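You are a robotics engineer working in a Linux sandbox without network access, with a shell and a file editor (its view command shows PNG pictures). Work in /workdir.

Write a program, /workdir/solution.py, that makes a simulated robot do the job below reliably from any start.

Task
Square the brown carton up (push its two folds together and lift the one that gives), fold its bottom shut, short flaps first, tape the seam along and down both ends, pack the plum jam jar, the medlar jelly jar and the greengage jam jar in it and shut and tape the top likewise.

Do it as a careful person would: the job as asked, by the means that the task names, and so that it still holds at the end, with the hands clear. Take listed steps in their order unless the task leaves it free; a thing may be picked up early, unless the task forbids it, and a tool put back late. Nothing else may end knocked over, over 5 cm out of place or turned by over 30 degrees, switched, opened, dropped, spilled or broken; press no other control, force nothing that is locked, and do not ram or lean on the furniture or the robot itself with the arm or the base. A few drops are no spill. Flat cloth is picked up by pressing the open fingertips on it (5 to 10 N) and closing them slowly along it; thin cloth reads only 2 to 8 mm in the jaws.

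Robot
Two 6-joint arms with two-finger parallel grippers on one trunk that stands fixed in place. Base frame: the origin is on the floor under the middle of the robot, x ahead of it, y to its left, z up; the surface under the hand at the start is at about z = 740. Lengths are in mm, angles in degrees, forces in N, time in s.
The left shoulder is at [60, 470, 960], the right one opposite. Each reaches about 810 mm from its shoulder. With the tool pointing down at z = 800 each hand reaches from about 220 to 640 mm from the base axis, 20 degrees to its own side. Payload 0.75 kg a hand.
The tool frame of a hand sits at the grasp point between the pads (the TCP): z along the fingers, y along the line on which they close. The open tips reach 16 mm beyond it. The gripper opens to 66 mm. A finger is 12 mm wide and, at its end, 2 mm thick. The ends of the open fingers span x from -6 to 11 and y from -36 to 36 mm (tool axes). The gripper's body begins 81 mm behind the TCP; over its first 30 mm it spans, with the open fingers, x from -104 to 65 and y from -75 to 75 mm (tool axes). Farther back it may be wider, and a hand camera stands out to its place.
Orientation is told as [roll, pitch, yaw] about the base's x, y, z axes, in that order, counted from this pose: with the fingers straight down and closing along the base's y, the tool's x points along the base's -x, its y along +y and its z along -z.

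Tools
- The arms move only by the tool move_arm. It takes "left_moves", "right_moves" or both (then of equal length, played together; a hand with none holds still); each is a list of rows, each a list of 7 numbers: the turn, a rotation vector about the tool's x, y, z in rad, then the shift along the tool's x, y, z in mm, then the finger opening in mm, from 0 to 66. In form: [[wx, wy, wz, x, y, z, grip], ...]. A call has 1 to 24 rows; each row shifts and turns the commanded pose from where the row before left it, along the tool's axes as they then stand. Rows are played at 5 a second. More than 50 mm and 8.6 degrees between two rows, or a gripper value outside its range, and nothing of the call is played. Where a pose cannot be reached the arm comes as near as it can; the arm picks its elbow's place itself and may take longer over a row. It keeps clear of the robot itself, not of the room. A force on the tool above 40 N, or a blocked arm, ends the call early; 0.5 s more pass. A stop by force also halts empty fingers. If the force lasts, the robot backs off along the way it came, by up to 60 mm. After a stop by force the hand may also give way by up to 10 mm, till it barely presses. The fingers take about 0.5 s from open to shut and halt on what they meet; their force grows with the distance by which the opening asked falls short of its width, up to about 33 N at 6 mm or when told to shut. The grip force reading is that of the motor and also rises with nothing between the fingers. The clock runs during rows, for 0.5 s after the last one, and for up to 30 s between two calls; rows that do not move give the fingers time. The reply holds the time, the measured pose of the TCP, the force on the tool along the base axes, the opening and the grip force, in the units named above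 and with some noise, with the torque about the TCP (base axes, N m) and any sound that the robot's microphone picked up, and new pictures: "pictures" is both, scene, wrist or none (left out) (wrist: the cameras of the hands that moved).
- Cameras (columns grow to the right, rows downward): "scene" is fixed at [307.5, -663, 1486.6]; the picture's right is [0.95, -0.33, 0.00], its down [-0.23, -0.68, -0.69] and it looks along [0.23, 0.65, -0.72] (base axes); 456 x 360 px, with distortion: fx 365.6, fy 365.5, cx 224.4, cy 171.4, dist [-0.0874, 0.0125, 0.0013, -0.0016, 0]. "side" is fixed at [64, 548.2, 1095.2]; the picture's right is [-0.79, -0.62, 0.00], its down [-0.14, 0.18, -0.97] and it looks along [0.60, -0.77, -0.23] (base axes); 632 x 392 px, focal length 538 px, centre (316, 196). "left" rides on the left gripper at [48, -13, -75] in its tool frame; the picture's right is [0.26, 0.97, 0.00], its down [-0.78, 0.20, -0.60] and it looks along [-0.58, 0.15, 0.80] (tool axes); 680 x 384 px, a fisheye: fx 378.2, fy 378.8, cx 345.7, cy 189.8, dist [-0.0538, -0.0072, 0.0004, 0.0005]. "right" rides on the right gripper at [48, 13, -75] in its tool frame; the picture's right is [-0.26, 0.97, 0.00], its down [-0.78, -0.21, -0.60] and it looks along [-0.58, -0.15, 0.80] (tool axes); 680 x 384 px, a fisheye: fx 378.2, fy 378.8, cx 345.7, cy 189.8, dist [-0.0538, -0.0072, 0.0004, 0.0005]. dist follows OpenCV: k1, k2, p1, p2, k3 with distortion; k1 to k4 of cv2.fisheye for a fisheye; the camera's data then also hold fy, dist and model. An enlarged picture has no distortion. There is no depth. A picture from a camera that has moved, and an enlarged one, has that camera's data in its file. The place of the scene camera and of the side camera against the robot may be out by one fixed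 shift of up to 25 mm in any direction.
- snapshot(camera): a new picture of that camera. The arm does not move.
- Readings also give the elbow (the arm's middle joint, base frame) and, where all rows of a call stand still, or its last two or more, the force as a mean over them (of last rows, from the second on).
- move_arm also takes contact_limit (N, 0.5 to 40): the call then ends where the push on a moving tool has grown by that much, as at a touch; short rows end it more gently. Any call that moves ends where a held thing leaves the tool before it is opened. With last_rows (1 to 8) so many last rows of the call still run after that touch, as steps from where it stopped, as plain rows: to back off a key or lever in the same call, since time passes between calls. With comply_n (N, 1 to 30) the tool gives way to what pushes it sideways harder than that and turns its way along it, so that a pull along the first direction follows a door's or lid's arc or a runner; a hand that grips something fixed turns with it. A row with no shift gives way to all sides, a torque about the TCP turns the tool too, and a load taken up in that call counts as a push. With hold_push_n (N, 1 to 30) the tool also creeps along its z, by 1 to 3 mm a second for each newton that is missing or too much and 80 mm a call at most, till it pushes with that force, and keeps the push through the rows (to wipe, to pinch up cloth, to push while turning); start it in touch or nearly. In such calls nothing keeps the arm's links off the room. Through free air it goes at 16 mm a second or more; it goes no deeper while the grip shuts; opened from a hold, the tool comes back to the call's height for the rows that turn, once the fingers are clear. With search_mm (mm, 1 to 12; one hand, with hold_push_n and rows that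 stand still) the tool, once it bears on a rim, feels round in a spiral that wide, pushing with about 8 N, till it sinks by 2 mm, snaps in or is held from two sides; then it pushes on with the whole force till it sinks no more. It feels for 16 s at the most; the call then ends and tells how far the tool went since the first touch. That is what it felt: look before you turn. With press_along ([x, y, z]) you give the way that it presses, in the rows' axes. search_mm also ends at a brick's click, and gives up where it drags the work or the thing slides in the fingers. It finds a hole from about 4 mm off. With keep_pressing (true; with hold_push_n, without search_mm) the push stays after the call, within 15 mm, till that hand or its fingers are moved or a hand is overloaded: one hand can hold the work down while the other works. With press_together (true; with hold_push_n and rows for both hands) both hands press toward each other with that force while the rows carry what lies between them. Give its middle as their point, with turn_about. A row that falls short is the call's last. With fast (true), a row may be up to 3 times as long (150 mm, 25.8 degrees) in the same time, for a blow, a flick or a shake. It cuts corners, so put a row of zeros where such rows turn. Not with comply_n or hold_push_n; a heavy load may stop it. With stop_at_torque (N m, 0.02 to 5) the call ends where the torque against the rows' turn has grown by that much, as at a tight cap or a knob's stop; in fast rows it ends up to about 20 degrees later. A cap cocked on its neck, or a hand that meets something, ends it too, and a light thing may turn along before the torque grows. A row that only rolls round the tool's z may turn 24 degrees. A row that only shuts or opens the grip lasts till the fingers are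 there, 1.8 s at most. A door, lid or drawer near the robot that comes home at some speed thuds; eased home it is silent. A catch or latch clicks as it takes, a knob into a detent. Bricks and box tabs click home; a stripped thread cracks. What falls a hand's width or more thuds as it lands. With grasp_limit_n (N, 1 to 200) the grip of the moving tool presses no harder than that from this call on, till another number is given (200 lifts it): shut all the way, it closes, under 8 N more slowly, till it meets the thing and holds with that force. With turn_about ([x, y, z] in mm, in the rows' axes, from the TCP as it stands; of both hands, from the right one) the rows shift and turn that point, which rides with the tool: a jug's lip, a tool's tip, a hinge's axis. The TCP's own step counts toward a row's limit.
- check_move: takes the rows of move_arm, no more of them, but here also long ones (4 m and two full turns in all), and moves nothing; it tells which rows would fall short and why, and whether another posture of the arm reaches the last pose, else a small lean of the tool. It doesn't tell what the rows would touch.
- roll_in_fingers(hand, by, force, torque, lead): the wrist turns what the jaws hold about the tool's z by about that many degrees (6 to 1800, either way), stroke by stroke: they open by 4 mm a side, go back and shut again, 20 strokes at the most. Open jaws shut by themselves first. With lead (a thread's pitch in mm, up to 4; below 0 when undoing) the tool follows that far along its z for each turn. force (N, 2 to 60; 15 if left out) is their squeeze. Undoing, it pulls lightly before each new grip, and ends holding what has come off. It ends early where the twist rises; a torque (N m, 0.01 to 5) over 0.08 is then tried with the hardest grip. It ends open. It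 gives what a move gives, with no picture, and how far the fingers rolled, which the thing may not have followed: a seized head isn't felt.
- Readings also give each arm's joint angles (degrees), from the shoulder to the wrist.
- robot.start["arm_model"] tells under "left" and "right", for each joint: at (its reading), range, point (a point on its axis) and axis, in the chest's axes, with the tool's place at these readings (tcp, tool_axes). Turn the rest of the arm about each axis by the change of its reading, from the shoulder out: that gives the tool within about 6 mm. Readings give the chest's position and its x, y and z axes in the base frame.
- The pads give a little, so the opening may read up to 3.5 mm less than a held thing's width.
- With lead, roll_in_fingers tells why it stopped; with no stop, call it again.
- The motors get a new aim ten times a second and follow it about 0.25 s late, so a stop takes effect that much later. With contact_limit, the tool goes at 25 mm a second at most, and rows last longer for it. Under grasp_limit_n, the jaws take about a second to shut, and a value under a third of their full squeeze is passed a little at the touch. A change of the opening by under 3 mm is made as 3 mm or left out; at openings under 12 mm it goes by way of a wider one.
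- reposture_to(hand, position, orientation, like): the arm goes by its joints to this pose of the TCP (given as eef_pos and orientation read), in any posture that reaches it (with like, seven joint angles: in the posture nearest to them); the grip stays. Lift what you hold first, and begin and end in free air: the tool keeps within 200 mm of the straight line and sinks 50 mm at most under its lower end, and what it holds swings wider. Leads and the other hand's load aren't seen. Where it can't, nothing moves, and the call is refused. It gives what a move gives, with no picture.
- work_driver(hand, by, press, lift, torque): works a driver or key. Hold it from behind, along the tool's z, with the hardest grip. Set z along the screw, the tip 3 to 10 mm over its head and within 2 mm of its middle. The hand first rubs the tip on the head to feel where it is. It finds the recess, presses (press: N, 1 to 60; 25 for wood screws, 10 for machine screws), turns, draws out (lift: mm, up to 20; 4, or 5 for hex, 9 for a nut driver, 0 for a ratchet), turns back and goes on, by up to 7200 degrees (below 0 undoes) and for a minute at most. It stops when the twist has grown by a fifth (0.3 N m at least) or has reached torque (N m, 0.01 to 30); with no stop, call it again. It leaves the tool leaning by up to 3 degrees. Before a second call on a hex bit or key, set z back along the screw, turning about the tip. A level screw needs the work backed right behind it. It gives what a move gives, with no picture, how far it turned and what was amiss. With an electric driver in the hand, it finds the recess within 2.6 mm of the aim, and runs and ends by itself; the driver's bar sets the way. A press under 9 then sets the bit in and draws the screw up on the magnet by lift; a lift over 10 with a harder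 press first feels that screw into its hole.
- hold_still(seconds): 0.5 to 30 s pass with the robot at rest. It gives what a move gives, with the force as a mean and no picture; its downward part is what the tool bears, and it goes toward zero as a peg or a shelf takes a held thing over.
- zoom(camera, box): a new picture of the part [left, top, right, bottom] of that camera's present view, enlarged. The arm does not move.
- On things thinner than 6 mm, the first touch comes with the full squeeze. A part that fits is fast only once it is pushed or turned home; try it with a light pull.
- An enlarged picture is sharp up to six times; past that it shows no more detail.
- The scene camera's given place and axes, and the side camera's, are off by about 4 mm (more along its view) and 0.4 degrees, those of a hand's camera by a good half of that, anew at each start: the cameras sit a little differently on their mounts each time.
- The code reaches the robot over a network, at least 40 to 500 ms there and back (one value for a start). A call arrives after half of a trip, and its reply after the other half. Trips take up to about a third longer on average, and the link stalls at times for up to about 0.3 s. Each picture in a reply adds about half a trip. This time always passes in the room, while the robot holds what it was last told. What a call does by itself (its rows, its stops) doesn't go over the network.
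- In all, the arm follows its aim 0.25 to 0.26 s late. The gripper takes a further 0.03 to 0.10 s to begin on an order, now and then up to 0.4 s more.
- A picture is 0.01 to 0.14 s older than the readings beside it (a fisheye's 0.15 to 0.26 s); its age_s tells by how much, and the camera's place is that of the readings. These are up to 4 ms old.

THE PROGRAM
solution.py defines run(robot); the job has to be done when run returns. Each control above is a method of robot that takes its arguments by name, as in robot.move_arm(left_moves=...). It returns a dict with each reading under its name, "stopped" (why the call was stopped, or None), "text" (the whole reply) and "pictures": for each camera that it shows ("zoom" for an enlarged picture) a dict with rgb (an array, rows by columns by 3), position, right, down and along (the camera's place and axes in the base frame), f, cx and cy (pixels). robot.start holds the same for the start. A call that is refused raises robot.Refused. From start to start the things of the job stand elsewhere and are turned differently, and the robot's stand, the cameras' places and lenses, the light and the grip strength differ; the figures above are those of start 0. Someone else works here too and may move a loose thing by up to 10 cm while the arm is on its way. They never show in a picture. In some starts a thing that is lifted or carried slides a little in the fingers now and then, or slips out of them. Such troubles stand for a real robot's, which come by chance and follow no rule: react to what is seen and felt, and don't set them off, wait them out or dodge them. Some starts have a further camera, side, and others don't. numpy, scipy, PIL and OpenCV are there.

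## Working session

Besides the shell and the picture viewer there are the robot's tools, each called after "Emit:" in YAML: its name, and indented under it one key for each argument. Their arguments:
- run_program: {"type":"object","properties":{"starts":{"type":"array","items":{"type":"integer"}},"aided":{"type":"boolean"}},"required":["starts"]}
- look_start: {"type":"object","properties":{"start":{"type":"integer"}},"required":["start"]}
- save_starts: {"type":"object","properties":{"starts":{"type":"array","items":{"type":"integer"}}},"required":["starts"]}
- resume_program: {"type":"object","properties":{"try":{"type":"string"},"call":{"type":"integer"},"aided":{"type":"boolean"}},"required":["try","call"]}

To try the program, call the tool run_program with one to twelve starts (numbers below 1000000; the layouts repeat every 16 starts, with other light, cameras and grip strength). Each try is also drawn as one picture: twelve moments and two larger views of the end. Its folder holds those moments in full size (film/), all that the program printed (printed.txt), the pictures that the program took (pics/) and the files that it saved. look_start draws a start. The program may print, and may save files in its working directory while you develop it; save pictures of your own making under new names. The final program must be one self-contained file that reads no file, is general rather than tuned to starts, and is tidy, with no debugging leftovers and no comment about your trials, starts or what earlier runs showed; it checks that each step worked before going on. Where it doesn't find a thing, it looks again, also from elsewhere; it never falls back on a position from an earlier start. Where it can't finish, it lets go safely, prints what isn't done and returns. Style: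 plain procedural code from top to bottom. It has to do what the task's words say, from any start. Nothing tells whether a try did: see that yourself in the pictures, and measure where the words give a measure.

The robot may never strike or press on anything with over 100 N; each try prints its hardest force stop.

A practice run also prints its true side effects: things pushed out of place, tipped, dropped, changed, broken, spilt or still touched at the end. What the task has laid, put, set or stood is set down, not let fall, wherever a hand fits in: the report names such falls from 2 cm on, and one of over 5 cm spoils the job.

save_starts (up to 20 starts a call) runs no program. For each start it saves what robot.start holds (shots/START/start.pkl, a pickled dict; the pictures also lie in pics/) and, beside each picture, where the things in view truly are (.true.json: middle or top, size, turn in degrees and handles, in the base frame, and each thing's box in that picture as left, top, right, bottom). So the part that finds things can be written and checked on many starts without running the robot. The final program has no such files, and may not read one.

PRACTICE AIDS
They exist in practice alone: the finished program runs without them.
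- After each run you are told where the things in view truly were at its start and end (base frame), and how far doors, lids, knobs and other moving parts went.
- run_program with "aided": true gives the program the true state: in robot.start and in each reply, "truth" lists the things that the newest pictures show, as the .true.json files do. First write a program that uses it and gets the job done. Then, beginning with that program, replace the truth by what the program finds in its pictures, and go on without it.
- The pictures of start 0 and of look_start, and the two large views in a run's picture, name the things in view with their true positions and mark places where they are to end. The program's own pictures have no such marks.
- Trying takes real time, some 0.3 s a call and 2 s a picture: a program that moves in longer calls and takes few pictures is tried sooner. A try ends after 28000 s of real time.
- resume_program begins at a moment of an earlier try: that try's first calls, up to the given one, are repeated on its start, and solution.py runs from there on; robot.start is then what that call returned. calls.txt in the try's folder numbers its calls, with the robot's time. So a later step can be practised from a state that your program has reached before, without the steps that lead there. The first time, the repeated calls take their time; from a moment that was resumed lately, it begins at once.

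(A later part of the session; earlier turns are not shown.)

Emit:
run_program:
  starts: [9,6,13,0,17,20,23,27]
  aided: true

```text
start 9: the program ran to its end; ended at 6409 s after 3746 calls; force stops 0; side effects: none; picture: runs/070_start9/film.png
truly, at the start (base frame, mm): brown carton middle [405.0, -180.0, 742.0], turned -90.0 degrees; plum jam jar middle [334.0, 20.0, 772.0], turned 50.0 degrees; brown carton inside top [363.0, -180.0, 813.0], turned -90.0 degrees; medlar jelly jar middle [402.0, 155.0, 772.0], turned -104.0 degrees; greengage jam jar middle [612.0, -48.0, 772.0], turned 80.0 degrees; brown carton left wall middle [405.0, -150.0, 748.0], turned to 2.0 degrees (shut 90.0, open 0.0); brown carton left bottom flap middle [325.0, -150.0, 748.0], turned to 0.0 degrees (shut 90.0, open 0.0); brown carton front bottom flap middle [321.0, -180.0, 742.0], turned to 0.0 degrees (shut 90.0, open 0.0); brown carton left top flap middle [485.0, -150.0, 748.0], turned to 0.0 degrees (shut 90.0, open 0.0); brown carton back wall middle [405.0, -320.0, 751.0], turned to 178.0 degrees (shut 90.0, open 0.0); brown carton front top flap middle [489.0, -180.0, 742.0], turned to 0.0 degrees (shut 90.0, open 0.0); brown carton back bottom flap middle [321.0, -320.0, 751.0], turned to 0.0 degrees (shut 90.0, open 0.0); brown carton back top flap middle [489.0, -320.0, 751.0], turned to 0.0 degrees (shut 90.0, open 0.0); brown carton right wall middle [405.0, -350.0, 744.0], turned to 2.0 degrees (shut 90.0, open 0.0); brown carton right bottom flap middle [325.0, -350.0, 744.0], turned to -0.0 degrees (shut 90.0, open 0.0); brown carton right top flap middle [485.0, -350.0, 744.0], turned to -0.0 degrees (shut 90.0, open 0.0)
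truly, at the end (base frame, mm): brown carton middle [348.0, -178.0, 790.0], turned 153.0 degrees
truly, parts that move: brown carton left wall turns from 90 (shut) to 0 (open) degrees: 2 at the start, 2 to 135 on the way, 87.7 at the end; brown carton left bottom flap turns from 90 (shut) to 0 (open) degrees: 0 at the start, -4.4 to 101.5 on the way, 89.7 at the end; brown carton front bottom flap turns from 90 (shut) to 0 (open) degrees: 0 at the start, -1.2 to 90.4 on the way, 90 at the end; brown carton left top flap turns from 90 (shut) to 0 (open) degrees: 0 at the start, -0.1 to 106.7 on the way, 90 at the end; brown carton back wall turns from 90 (shut) to 0 (open) degrees: 178 at the start, 45 to 178 on the way, 92.3 at the end; brown carton front top flap turns from 90 (shut) to 0 (open) degrees: 0 at the start, -0.7 to 90.4 on the way, 90.2 at the end; brown carton back bottom flap turns from 90 (shut) to 0 (open) degrees: 0 at the start, -1.6 to 90.4 on the way, 90 at the end; brown carton back top flap turns from 90 (shut) to 0 (open) degrees: 0 at the start, -4.6 to 90.4 on the way, 90.3 at the end
Trouble: the jars do not stay aside.
Trouble: the tape does not cover the seam and both ends.
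Trouble: the tape does not cover the seam and both ends.
Trouble: the tape gun has slipped out of the fingers.
Trouble: the tape does not cover the seam and both ends.
Trouble: the tape does not cover the seam and both ends.
Trouble: the tape does not cover the seam and both ends.
Trouble: the tape does not cover the seam and both ends.
Trouble: the jar has slipped out of the fingers.
Trouble: the right arm cannot reach.
Trouble: the right arm cannot reach.
Trouble: the left arm cannot reach.
Trouble: the left arm cannot reach.
Trouble: the left arm cannot reach.
Trouble: the left arm cannot reach.
Trouble: the left arm cannot reach.
Trouble: the left arm cannot reach.
Not done: tape its top.

start 6: the program ran to its end; ended at 2522 s after 1585 calls; force stops 2, the hardest at 43 N; side effects: none; picture: runs/070_start6/film.png
truly, at the start (base frame, mm): brown carton middle [268.0, -156.0, 742.0], turned -92.0 degrees; plum jam jar middle [379.0, 238.0, 772.0], turned -120.0 degrees; brown carton inside top [226.0, -154.0, 813.0], turned -92.0 degrees; medlar jelly jar middle [323.0, 158.0, 772.0], turned -87.0 degrees; greengage jam jar middle [417.0, 37.0, 772.0], turned 110.0 degrees; brown carton left top flap middle [349.0, -129.0, 748.0], turned to 0.0 degrees (shut 90.0, open 0.0); brown carton left wall middle [270.0, -126.0, 748.0], turned to 2.0 degrees (shut 90.0, open 0.0); brown carton front top flap middle [352.0, -159.0, 742.0], turned to 0.0 degrees (shut 90.0, open 0.0); brown carton left bottom flap middle [190.0, -122.0, 748.0], turned to 0.0 degrees (shut 90.0, open 0.0); brown carton back top flap middle [347.0, -299.0, 751.0], turned to 0.0 degrees (shut 90.0, open 0.0); brown carton back wall middle [263.0, -295.0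, 751.0], turned to 178.0 degrees (shut 90.0, open 0.0); brown carton front bottom flap middle [185.0, -152.0, 742.0], turned to 0.0 degrees (shut 90.0, open 0.0); brown carton right top flap middle [342.0, -329.0, 744.0], turned to -0.0 degrees (shut 90.0, open 0.0); brown carton right wall middle [262.0, -326.0, 744.0], turned to 2.0 degrees (shut 90.0, open 0.0); leaflet middle [610.0, -202.0, 873.0], turned -86.0 degrees; brown carton back bottom flap middle [179.0, -292.0, 751.0], turned to 0.0 degrees (shut 90.0, open 0.0)
truly, at the end (base frame, mm): brown carton middle [314.0, -170.0, 859.0], turned -22.0 degrees; plum jam jar middle [588.0, 408.0, 772.0], turned -90.0 degrees; brown carton inside top [341.0, -104.0, 901.0], turned -22.0 degrees; medlar jelly jar middle [498.0, 410.0, 772.0], turned -42.0 degrees; greengage jam jar middle [548.0, 322.0, 772.0], turned 148.0 degrees; brown carton front bottom flap middle [328.0, -137.0, 907.0], turned to 90.3 degrees (shut 90.0, open 0.0); brown carton right bottom flap middle [403.0, -129.0, 903.0], turned to 90.0 degrees (shut 90.0, open 0.0)
truly, parts that move: brown carton left top flap turns from 90 (shut) to 0 (open) degrees: 0 at the start, 0 to 0 on the way, -0 at the end; brown carton left wall turns from 90 (shut) to 0 (open) degrees: 2 at the start, 2 to 135 on the way, 89.6 at the end; brown carton front top flap turns from 90 (shut) to 0 (open) degrees: 0 at the start, -4.5 to 14.4 on the way, 2.2 at the end; brown carton left bottom flap turns from 90 (shut) to 0 (open) degrees: 0 at the start, -4.3 to 104.9 on the way, 90 at the end; brown carton back top flap turns from 90 (shut) to 0 (open) degrees: 0 at the start, -5.5 to 4.8 on the way, 0.5 at the end; brown carton back wall turns from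 90 (shut) to 0 (open) degrees: 178 at the start, 45 to 178 on the way, 90.4 at the end; brown carton front bottom flap turns from 90 (shut) to 0 (open) degrees: 0 at the start, -1.3 to 90.3 on the way, 90.3 at the end; brown carton right top flap turns from 90 (shut) to 0 (open) degrees: -0 at the start, -0 to -0 on the way, 0 at the end
Trouble: the jar has slipped out of the fingers.
Trouble: the jar has slipped out of the fingers.
Trouble: a hand is blocked.
Trouble: the tape does not cover the seam and both ends.
Trouble: the right arm cannot reach.
Trouble: the tape gun does not sit in the fingers as it should.
Trouble: the tape gun does not sit in the fingers as it should.
Trouble: the tape gun has slipped out of the fingers.
Trouble: the tape gun does not sit in the fingers as it should.
Trouble: the right arm cannot reach.
Trouble: the tape gun has slipped out of the fingers.
Not done: tape its bottom, pack the jars, fold its top shut, tape its top.

start 13: the program ran to its end; ended at 888 s after 517 calls; force stops 0; side effects: none; picture: runs/070_start13/film.png
truly, at the start (base frame, mm): brown carton middle [359.0, -215.0, 742.0], turned -6.0 degrees; plum jam jar middle [404.0, -14.0, 772.0], turned 19.0 degrees; brown carton inside top [354.0, -256.0, 813.0], turned -6.0 degrees; medlar jelly jar middle [434.0, 85.0, 772.0], turned -146.0 degrees; greengage jam jar middle [553.0, 38.0, 772.0], turned -20.0 degrees; brown carton back bottom flap middle [488.0, -314.0, 751.0], turned to 0.0 degrees (shut 90.0, open 0.0); red tape gun middle [405.0, -503.0, 769.0], turned -7.0 degrees; brown carton right bottom flap middle [519.0, -313.0, 744.0], turned to -0.0 degrees (shut 90.0, open 0.0); brown carton front bottom flap middle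 [349.0, -298.0, 742.0], turned to 0.0 degrees (shut 90.0, open 0.0); brown carton left bottom flap middle [320.0, -291.0, 748.0], turned to 0.0 degrees (shut 90.0, open 0.0); brown carton back wall middle [498.0, -230.0, 751.0], turned to 178.0 degrees (shut 90.0, open 0.0); brown carton left top flap middle [338.0, -132.0, 748.0], turned to 0.0 degrees (shut 90.0, open 0.0); brown carton front top flap middle [368.0, -131.0, 742.0], turned to 0.0 degrees (shut 90.0, open 0.0); brown carton left wall middle [329.0, -211.0, 748.0], turned to 2.0 degrees (shut 90.0, open 0.0); brown carton back top flap middle [507.0, -147.0, 751.0], turned to 0.0 degrees (shut 90.0, open 0.0); leaflet middle [746.0, -266.0, 873.0], turned -80.0 degrees
truly, at the end (base frame, mm): brown carton middle [411.0, -84.0, 742.0], turned -86.0 degrees; plum jam jar middle [500.0, 402.0, 772.0], turned 82.0 degrees; brown carton inside top [369.0, -86.0, 813.0], turned -86.0 degrees; medlar jelly jar middle [592.0, 402.0, 772.0], turned -100.0 degrees; greengage jam jar middle [554.0, 318.0, 772.0], turned 10.0 degrees
truly, parts that move: brown carton back bottom flap turns from 90 (shut) to 0 (open) degrees: 0 at the start, 0 to 0.6 on the way, 0.5 at the end; brown carton right bottom flap turns from 90 (shut) to 0 (open) degrees: -0 at the start, -0.1 to -0 on the way, -0 at the end; brown carton front bottom flap turns from 90 (shut) to 0 (open) degrees: 0 at the start, 0 to 0.1 on the way, 0.1 at the end; brown carton left bottom flap turns from 90 (shut) to 0 (open) degrees: 0 at the start, -0.1 to 0 on the way, -0.1 at the end; brown carton back wall turns from 90 (shut) to 0 (open) degrees: 178 at the start, 45 to 178 on the way, 92.4 at the end; brown carton left top flap turns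 from 90 (shut) to 0 (open) degrees: 0 at the start, 0 to 0.6 on the way, 0.2 at the end; brown carton front top flap turns from 90 (shut) to 0 (open) degrees: 0 at the start, 0 to 0.9 on the way, 0.8 at the end; brown carton left wall turns from 90 (shut) to 0 (open) degrees: 2 at the start, 2 to 135 on the way, 87.6 at the end
Trouble: the fingers have missed the jar.
Trouble: the left arm cannot reach.
Trouble: the left arm cannot reach.
Trouble: the left arm cannot reach.
Trouble: the left arm cannot reach.
Trouble: the left arm cannot reach.
Trouble: the left arm cannot reach.
Trouble: the left arm cannot reach.
Trouble: the left arm cannot reach.
Not done: stand it bottom up, fold its bottom shut, tape its bottom, pack the jars, fold its top shut, tape its top.

start 0: the program ran to its end; ended at 727 s after 388 calls; force stops 0; side effects: none; picture: runs/070_start0/film.png
truly, at the start (base frame, mm): brown carton middle [497.0, -119.0, 742.0], turned -86.0 degrees; plum jam jar middle [435.0, 91.0, 772.0], turned 158.0 degrees; brown carton inside top [455.0, -122.0, 813.0], turned -86.0 degrees; medlar jelly jar middle [532.0, 63.0, 772.0], turned 121.0 degrees; greengage jam jar middle [642.0, 91.0, 772.0], turned 161.0 degrees; brown carton left bottom flap middle [415.0, -94.0, 748.0], turned to 0.0 degrees (shut 90.0, open 0.0); brown carton front bottom flap middle [413.0, -125.0, 742.0], turned to 0.0 degrees (shut 90.0, open 0.0); brown carton back bottom flap middle [423.0, -264.0, 751.0], turned to 0.0 degrees (shut 90.0, open 0.0); brown carton left wall middle [495.0, -89.0, 748.0], turned to 2.0 degrees (shut 90.0, open 0.0); brown carton right bottom flap middle [429.0, -294.0, 744.0], turned to -0.0 degrees (shut 90.0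, open 0.0); brown carton back wall middle [507.0, -258.0, 751.0], turned to 178.0 degrees (shut 90.0, open 0.0); brown carton right wall middle [509.0, -288.0, 744.0], turned to 2.0 degrees (shut 90.0, open 0.0); brown carton left top flap middle [574.0, -83.0, 748.0], turned to 0.0 degrees (shut 90.0, open 0.0); brown carton front top flap middle [580.0, -112.0, 742.0], turned to 0.0 degrees (shut 90.0, open 0.0); brown carton back top flap middle [591.0, -252.0, 751.0], turned to 0.0 degrees (shut 90.0, open 0.0)
truly, at the end (base frame, mm): brown carton middle [344.0, -162.0, 859.0], turned -22.0 degrees; plum jam jar middle [594.0, 397.0, 772.0], turned -158.0 degrees; brown carton inside top [371.0, -95.0, 901.0], turned -22.0 degrees; medlar jelly jar middle [506.0, 400.0, 772.0], turned 151.0 degrees; greengage jam jar middle [550.0, 326.0, 772.0], turned -95.0 degrees; brown carton front bottom flap middle [344.0, -162.0, 943.0], turned to 0.1 degrees (shut 90.0, open 0.0); brown carton right bottom flap middle [472.0, -136.0, 939.0], turned to 0.0 degrees (shut 90.0, open 0.0)
truly, parts that move: brown carton left bottom flap turns from 90 (shut) to 0 (open) degrees: 0 at the start, -3.1 to 1.4 on the way, 0.9 at the end; brown carton front bottom flap turns from 90 (shut) to 0 (open) degrees: 0 at the start, 0 to 0.1 on the way, 0.1 at the end; brown carton back bottom flap turns from 90 (shut) to 0 (open) degrees: 0 at the start, -0.1 to 1.4 on the way, -0.1 at the end; brown carton left wall turns from 90 (shut) to 0 (open) degrees: 2 at the start, 2 to 135 on the way, 83.5 at the end; brown carton right bottom flap turns from 90 (shut) to 0 (open) degrees: -0 at the start, -0 to -0 on the way, 0 at the end; brown carton back wall turns from 90 (shut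) to 0 (open) degrees: 178 at the start, 45 to 178 on the way, 96.5 at the end; brown carton right wall turns from 90 (shut) to 0 (open) degrees: 2 at the start, 2 to 135 on the way, 83.5 at the end; brown carton left top flap turns from 90 (shut) to 0 (open) degrees: 0 at the start, 0 to 0 on the way, -0 at the end
Trouble: the right arm cannot reach.
Trouble: the right arm cannot reach.
Trouble: the right arm cannot reach.
Trouble: the right arm cannot reach.
Trouble: the right arm cannot reach.
Trouble: the right arm cannot reach.
Trouble: the right arm cannot reach.
Trouble: the right arm cannot reach.
Not done: fold its bottom shut, tape its bottom, pack the jars, fold its top shut, tape its top.

start 17: the program ran to its end; ended at 4145 s after 2310 calls; force stops 0; side effects: none; picture: runs/070_start17/film.png
truly, at the start (base frame, mm): brown carton middle [379.0, -160.0, 742.0], turned -85.0 degrees; plum jam jar middle [295.0, 57.0, 772.0], turned -99.0 degrees; brown carton inside top [337.0, -163.0, 813.0], turned -85.0 degrees; medlar jelly jar middle [396.0, 198.0, 772.0], turned 4.0 degrees; greengage jam jar middle [448.0, 3.0, 772.0], turned -42.0 degrees; brown carton back wall middle [391.0, -299.0, 751.0], turned to 178.0 degrees (shut 90.0, open 0.0); brown carton back bottom flap middle [307.0, -306.0, 751.0], turned to 0.0 degrees (shut 90.0, open 0.0); brown carton left wall middle [376.0, -130.0, 748.0], turned to 2.0 degrees (shut 90.0, open 0.0); brown carton front bottom flap middle [295.0, -167.0, 742.0], turned to 0.0 degrees (shut 90.0, open 0.0); brown carton left bottom flap middle [297.0, -137.0, 748.0], turned to 0.0 degrees (shut 90.0, open 0.0); brown carton back top flap middle [474.0, -292.0, 751.0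], turned to 0.0 degrees (shut 90.0, open 0.0); brown carton left top flap middle [456.0, -123.0, 748.0], turned to 0.0 degrees (shut 90.0, open 0.0); brown carton front top flap middle [463.0, -153.0, 742.0], turned to 0.0 degrees (shut 90.0, open 0.0); leaflet middle [701.0, -163.0, 873.0], turned -98.0 degrees
truly, at the end (base frame, mm): brown carton middle [371.0, -20.0, 790.0], turned -178.0 degrees; plum jam jar middle [504.0, 395.0, 772.0], turned -57.0 degrees; brown carton inside top [369.0, 51.0, 748.0], turned -178.0 degrees; medlar jelly jar middle [593.0, 400.0, 772.0], turned 33.0 degrees; greengage jam jar middle [552.0, 312.0, 772.0], turned -11.0 degrees
truly, parts that move: brown carton back wall turns from 90 (shut) to 0 (open) degrees: 178 at the start, 45 to 178 on the way, 90.2 at the end; brown carton back bottom flap turns from 90 (shut) to 0 (open) degrees: 0 at the start, -0.2 to 90.4 on the way, 90.2 at the end; brown carton left wall turns from 90 (shut) to 0 (open) degrees: 2 at the start, 2 to 135 on the way, 89.8 at the end; brown carton front bottom flap turns from 90 (shut) to 0 (open) degrees: 0 at the start, 0 to 90.4 on the way, 90.2 at the end; brown carton left bottom flap turns from 90 (shut) to 0 (open) degrees: 0 at the start, -3.2 to 107 on the way, 89.9 at the end; brown carton back top flap turns from 90 (shut) to 0 (open) degrees: 0 at the start, -5.5 to 9.5 on the way, 0.3 at the end; brown carton left top flap turns from 90 (shut) to 0 (open) degrees: 0 at the start, 0 to 0 on the way, -0 at the end; brown carton front top flap turns from 90 (shut) to 0 (open) degrees: 0 at the start, -1.2 to 7.5 on the way, -0.3 at the end
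Trouble: the tape does not cover the seam and both ends.
Trouble: the tape does not cover the seam and both ends.
Trouble: the tape does not cover the seam and both ends.
Trouble: the plum jam jar does not stay in reach.
Trouble: the plum jam jar does not stay in reach.
Trouble: the plum jam jar does not stay in reach.
Trouble: the plum jam jar does not stay in reach.
Trouble: the plum jam jar does not stay in reach.
Trouble: the plum jam jar does not stay in reach.
Trouble: the plum jam jar does not stay in reach.
Trouble: the plum jam jar does not stay in reach.
Not done: pack the jars, fold its top shut, tape its top.

start 20: the program ran to its end; ended at 4235 s after 2295 calls; force stops 0; side effects: none; picture: runs/070_start20/film.png
truly, at the start (base frame, mm): brown carton middle [395.0, 4.0, 742.0], turned -79.0 degrees; plum jam jar middle [576.0, 185.0, 772.0], turned -12.0 degrees; brown carton inside top [353.0, -4.0, 813.0], turned -79.0 degrees; medlar jelly jar middle [343.0, 278.0, 772.0], turned -140.0 degrees; greengage jam jar middle [433.0, 246.0, 772.0], turned 154.0 degrees; brown carton left bottom flap middle [310.0, 18.0, 748.0], turned to 0.0 degrees (shut 90.0, open 0.0); brown carton front bottom flap middle [312.0, -12.0, 742.0], turned to 0.0 degrees (shut 90.0, open 0.0); brown carton left wall middle [389.0, 33.0, 748.0], turned to 2.0 degrees (shut 90.0, open 0.0); brown carton back bottom flap middle [339.0, -149.0, 751.0], turned to 0.0 degrees (shut 90.0, open 0.0); brown carton back wall middle [421.0, -134.0, 751.0], turned to 178.0 degrees (shut 90.0, open 0.0); brown carton right bottom flap middle [348.0, -178.0, 744.0], turned to -0.0 degrees (shut 90.0, open 0.0); brown carton left top flap middle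 [467.0, 49.0, 748.0], turned to 0.0 degrees (shut 90.0, open 0.0); brown carton front top flap middle [477.0, 20.0, 742.0], turned to 0.0 degrees (shut 90.0, open 0.0); brown carton back top flap middle [503.0, -118.0, 751.0], turned to 0.0 degrees (shut 90.0, open 0.0)
truly, at the end (base frame, mm): brown carton middle [358.0, -182.0, 790.0], turned 153.0 degrees
truly, parts that move: brown carton left bottom flap turns from 90 (shut) to 0 (open) degrees: 0 at the start, -4.3 to 103.4 on the way, 89.7 at the end; brown carton front bottom flap turns from 90 (shut) to 0 (open) degrees: 0 at the start, -1.3 to 90.3 on the way, 90 at the end; brown carton left wall turns from 90 (shut) to 0 (open) degrees: 2 at the start, 2 to 135 on the way, 90.1 at the end; brown carton back bottom flap turns from 90 (shut) to 0 (open) degrees: 0 at the start, -1.6 to 90.4 on the way, 90 at the end; brown carton back wall turns from 90 (shut) to 0 (open) degrees: 178 at the start, 45 to 178 on the way, 89.9 at the end; brown carton right bottom flap turns from 90 (shut) to 0 (open) degrees: -0 at the start, -0 to 105 on the way, 89.7 at the end; brown carton left top flap turns from 90 (shut) to 0 (open) degrees: 0 at the start, -0.1 to 103.1 on the way, 90 at the end; brown carton front top flap turns from 90 (shut) to 0 (open) degrees: 0 at the start, -2.7 to 90.4 on the way, 90.3 at the end
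Trouble: the fingers have missed the jar.
Trouble: a hand is blocked.
Trouble: the carton is not where it was.
Trouble: the tape does not cover the seam and both ends.
Trouble: the tape gun does not sit in the fingers as it should.
Trouble: the right arm cannot reach.
Trouble: the right arm cannot reach.
Trouble: the right arm cannot reach.
Trouble: the left arm cannot reach.
Trouble: the left arm cannot reach.
Trouble: the left arm cannot reach.
Trouble: the left arm cannot reach.
Trouble: the left arm cannot reach.
Not done: tape its top.

start 23: the program ran to its end; ended at 1763 s after 946 calls; force stops 0; side effects: none; picture: runs/070_start23/film.png
truly, at the start (base frame, mm): plum jam jar middle [353.0, 208.0, 772.0], turned -123.0 degrees; brown carton inside top [455.0, -174.0, 813.0], turned -118.0 degrees; medlar jelly jar middle [597.0, -11.0, 772.0], turned 117.0 degrees; greengage jam jar middle [318.0, 62.0, 772.0], turned 75.0 degrees; brown carton back bottom flap middle [352.0, -278.0, 751.0], turned to 0.0 degrees (shut 90.0, open 0.0); brown carton front bottom flap middle [418.0, -155.0, 742.0], turned to 0.0 degrees (shut 90.0, open 0.0); brown carton left bottom flap middle [436.0, -130.0, 748.0], turned to 0.0 degrees (shut 90.0, open 0.0); brown carton right bottom flap middle [342.0, -307.0, 744.0], turned to -0.0 degrees (shut 90.0, open 0.0); brown carton back wall middle [426.0, -318.0, 751.0], turned to 178.0 degrees (shut 90.0, open 0.0); brown carton left wall middle [506.0, -168.0, 748.0], turned to 2.0 degrees (shut 90.0, open 0.0); brown carton back top flap middle [500.0, -357.0, 751.0], turned to 0.0 degrees (shut 90.0, open 0.0); brown carton left top flap middle [577.0, -205.0, 748.0], turned to 0.0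 degrees (shut 90.0, open 0.0); brown carton front top flap middle [566.0, -234.0, 742.0], turned to 0.0 degrees (shut 90.0, open 0.0)
truly, at the end (base frame, mm): brown carton middle [334.0, -170.0, 859.0], turned -24.0 degrees; plum jam jar middle [591.0, 406.0, 772.0], turned -95.0 degrees; brown carton inside top [363.0, -104.0, 901.0], turned -24.0 degrees; medlar jelly jar middle [550.0, 321.0, 772.0], turned 162.0 degrees; greengage jam jar middle [502.0, 402.0, 772.0], turned 120.0 degrees; brown carton front bottom flap middle [345.0, -144.0, 929.0], turned to 51.9 degrees (shut 90.0, open 0.0); brown carton right bottom flap middle [424.0, -131.0, 905.0], turned to 87.1 degrees (shut 90.0, open 0.0)
truly, parts that move: brown carton back bottom flap turns from 90 (shut) to 0 (open) degrees: 0 at the start, -1.2 to 90.4 on the way, 52 at the end; brown carton front bottom flap turns from 90 (shut) to 0 (open) degrees: 0 at the start, -1.3 to 90.3 on the way, 51.9 at the end; brown carton left bottom flap turns from 90 (shut) to 0 (open) degrees: 0 at the start, -4.5 to 102.6 on the way, 87.1 at the end; brown carton right bottom flap turns from 90 (shut) to 0 (open) degrees: -0 at the start, -0 to 109.4 on the way, 87.1 at the end; brown carton back wall turns from 90 (shut) to 0 (open) degrees: 178 at the start, 45 to 178 on the way, 90.4 at the end; brown carton left wall turns from 90 (shut) to 0 (open) degrees: 2 at the start, 2 to 135 on the way, 89.6 at the end; brown carton back top flap turns from 90 (shut) to 0 (open) degrees: 0 at the start, -1.6 to 11.6 on the way, 1.4 at the end; brown carton left top flap turns from 90 (shut) to 0 (open) degrees: 0 at the start, 0 to 0 on the way, -0 at the end
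Trouble: the medlar jelly jar does not stay in reach.
Trouble: the jars do not stay aside.
Trouble: the tape gun has slipped out of the fingers.
Trouble: the tape gun is not to be seen.
Trouble: the tape gun is not to be seen.
Trouble: the tape gun is not to be seen.
Trouble: the tape gun is not to be seen.
Trouble: the tape gun is not to be seen.
Trouble: the tape gun is not to be seen.
Trouble: the tape gun is not to be seen.
Not done: tape its bottom, pack the jars, fold its top shut, tape its top.

start 27: the program ran to its end; ended at 1131 s after 557 calls; force stops 1, the hardest at 49 N; side effects: none; picture: runs/070_start27/film.png
truly, at the start (base frame, mm): brown carton middle [463.0, -119.0, 742.0], turned -82.0 degrees; plum jam jar middle [545.0, 98.0, 772.0], turned -124.0 degrees; brown carton inside top [421.0, -125.0, 813.0], turned -82.0 degrees; medlar jelly jar middle [399.0, 36.0, 772.0], turned -115.0 degrees; greengage jam jar middle [354.0, 118.0, 772.0], turned 81.0 degrees; brown carton back bottom flap middle [398.0, -269.0, 751.0], turned to 0.0 degrees (shut 90.0, open 0.0); brown carton back wall middle [482.0, -258.0, 751.0], turned to 178.0 degrees (shut 90.0, open 0.0); brown carton right bottom flap middle [406.0, -298.0, 744.0], turned to -0.0 degrees (shut 90.0, open 0.0); brown carton right wall middle [485.0, -288.0, 744.0], turned to 2.0 degrees (shut 90.0, open 0.0); brown carton front bottom flap middle [380.0, -130.0, 742.0], turned to 0.0 degrees (shut 90.0, open 0.0); brown carton left bottom flap middle [380.0, -100.0, 748.0], turned to 0.0 degrees (shut 90.0, open 0.0); brown carton back top flap middle [565.0, -247.0, 751.0], turned to 0.0 degrees (shut 90.0, open 0.0); brown carton left wall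 middle [459.0, -89.0, 748.0], turned to 2.0 degrees (shut 90.0, open 0.0); brown carton right top flap middle [565.0, -277.0, 744.0], turned to -0.0 degrees (shut 90.0, open 0.0); brown carton front top flap middle [546.0, -108.0, 742.0], turned to 0.0 degrees (shut 90.0, open 0.0); brown carton left top flap middle [539.0, -79.0, 748.0], turned to 0.0 degrees (shut 90.0, open 0.0)
truly, at the end (base frame, mm): brown carton middle [428.0, -218.0, 742.0], turned -82.0 degrees; plum jam jar middle [546.0, 316.0, 772.0], turned -110.0 degrees; brown carton inside top [387.0, -224.0, 813.0], turned -82.0 degrees; medlar jelly jar middle [501.0, 398.0, 772.0], turned -70.0 degrees; greengage jam jar middle [594.0, 399.0, 772.0], turned 125.0 degrees; brown carton back bottom flap middle [346.0, -234.0, 885.0], turned to 0.1 degrees (shut 90.0, open 0.0); brown carton back wall middle [429.0, -223.0, 885.0], turned to 92.2 degrees (shut 90.0, open 0.0); brown carton right bottom flap middle [363.0, -332.0, 813.0], turned to 0.0 degrees (shut 90.0, open 0.0); brown carton right wall middle [442.0, -322.0, 814.0], turned to 87.8 degrees (shut 90.0, open 0.0); brown carton back top flap middle [512.0, -212.0, 885.0], turned to 0.1 degrees (shut 90.0, open 0.0)
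truly, parts that move: brown carton back bottom flap turns from 90 (shut) to 0 (open) degrees: 0 at the start, 0 to 0.1 on the way, 0.1 at the end; brown carton back wall turns from 90 (shut) to 0 (open) degrees: 178 at the start, 45 to 178 on the way, 92.2 at the end; brown carton right bottom flap turns from 90 (shut) to 0 (open) degrees: -0 at the start, -0 to -0 on the way, 0 at the end; brown carton right wall turns from 90 (shut) to 0 (open) degrees: 2 at the start, 2 to 135 on the way, 87.8 at the end; brown carton front bottom flap turns from 90 (shut) to 0 (open) degrees: 0 at the start, 0 to 0.6 on the way, 0.6 at the end; brown carton left bottom flap turns from 90 (shut) to 0 (open) degrees: 0 at the start, -0.2 to 0 on the way, -0.2 at the end; brown carton back top flap turns from 90 (shut) to 0 (open) degrees: 0 at the start, 0 to 0.1 on the way, 0.1 at the end; brown carton left wall turns from 90 (shut) to 0 (open) degrees: 2 at the start, 2 to 135 on the way, 87.8 at the end
Trouble: the left arm cannot reach.
Trouble: the left arm cannot reach.
Trouble: the left arm cannot reach.
Trouble: the left arm cannot reach.
Trouble: the left arm cannot reach.
Trouble: the left arm cannot reach.
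Trouble: the left arm cannot reach.
Trouble: the left arm cannot reach.
Not done: stand it bottom up, fold its bottom shut, tape its bottom, pack the jars, fold its top shut, tape its top.
```

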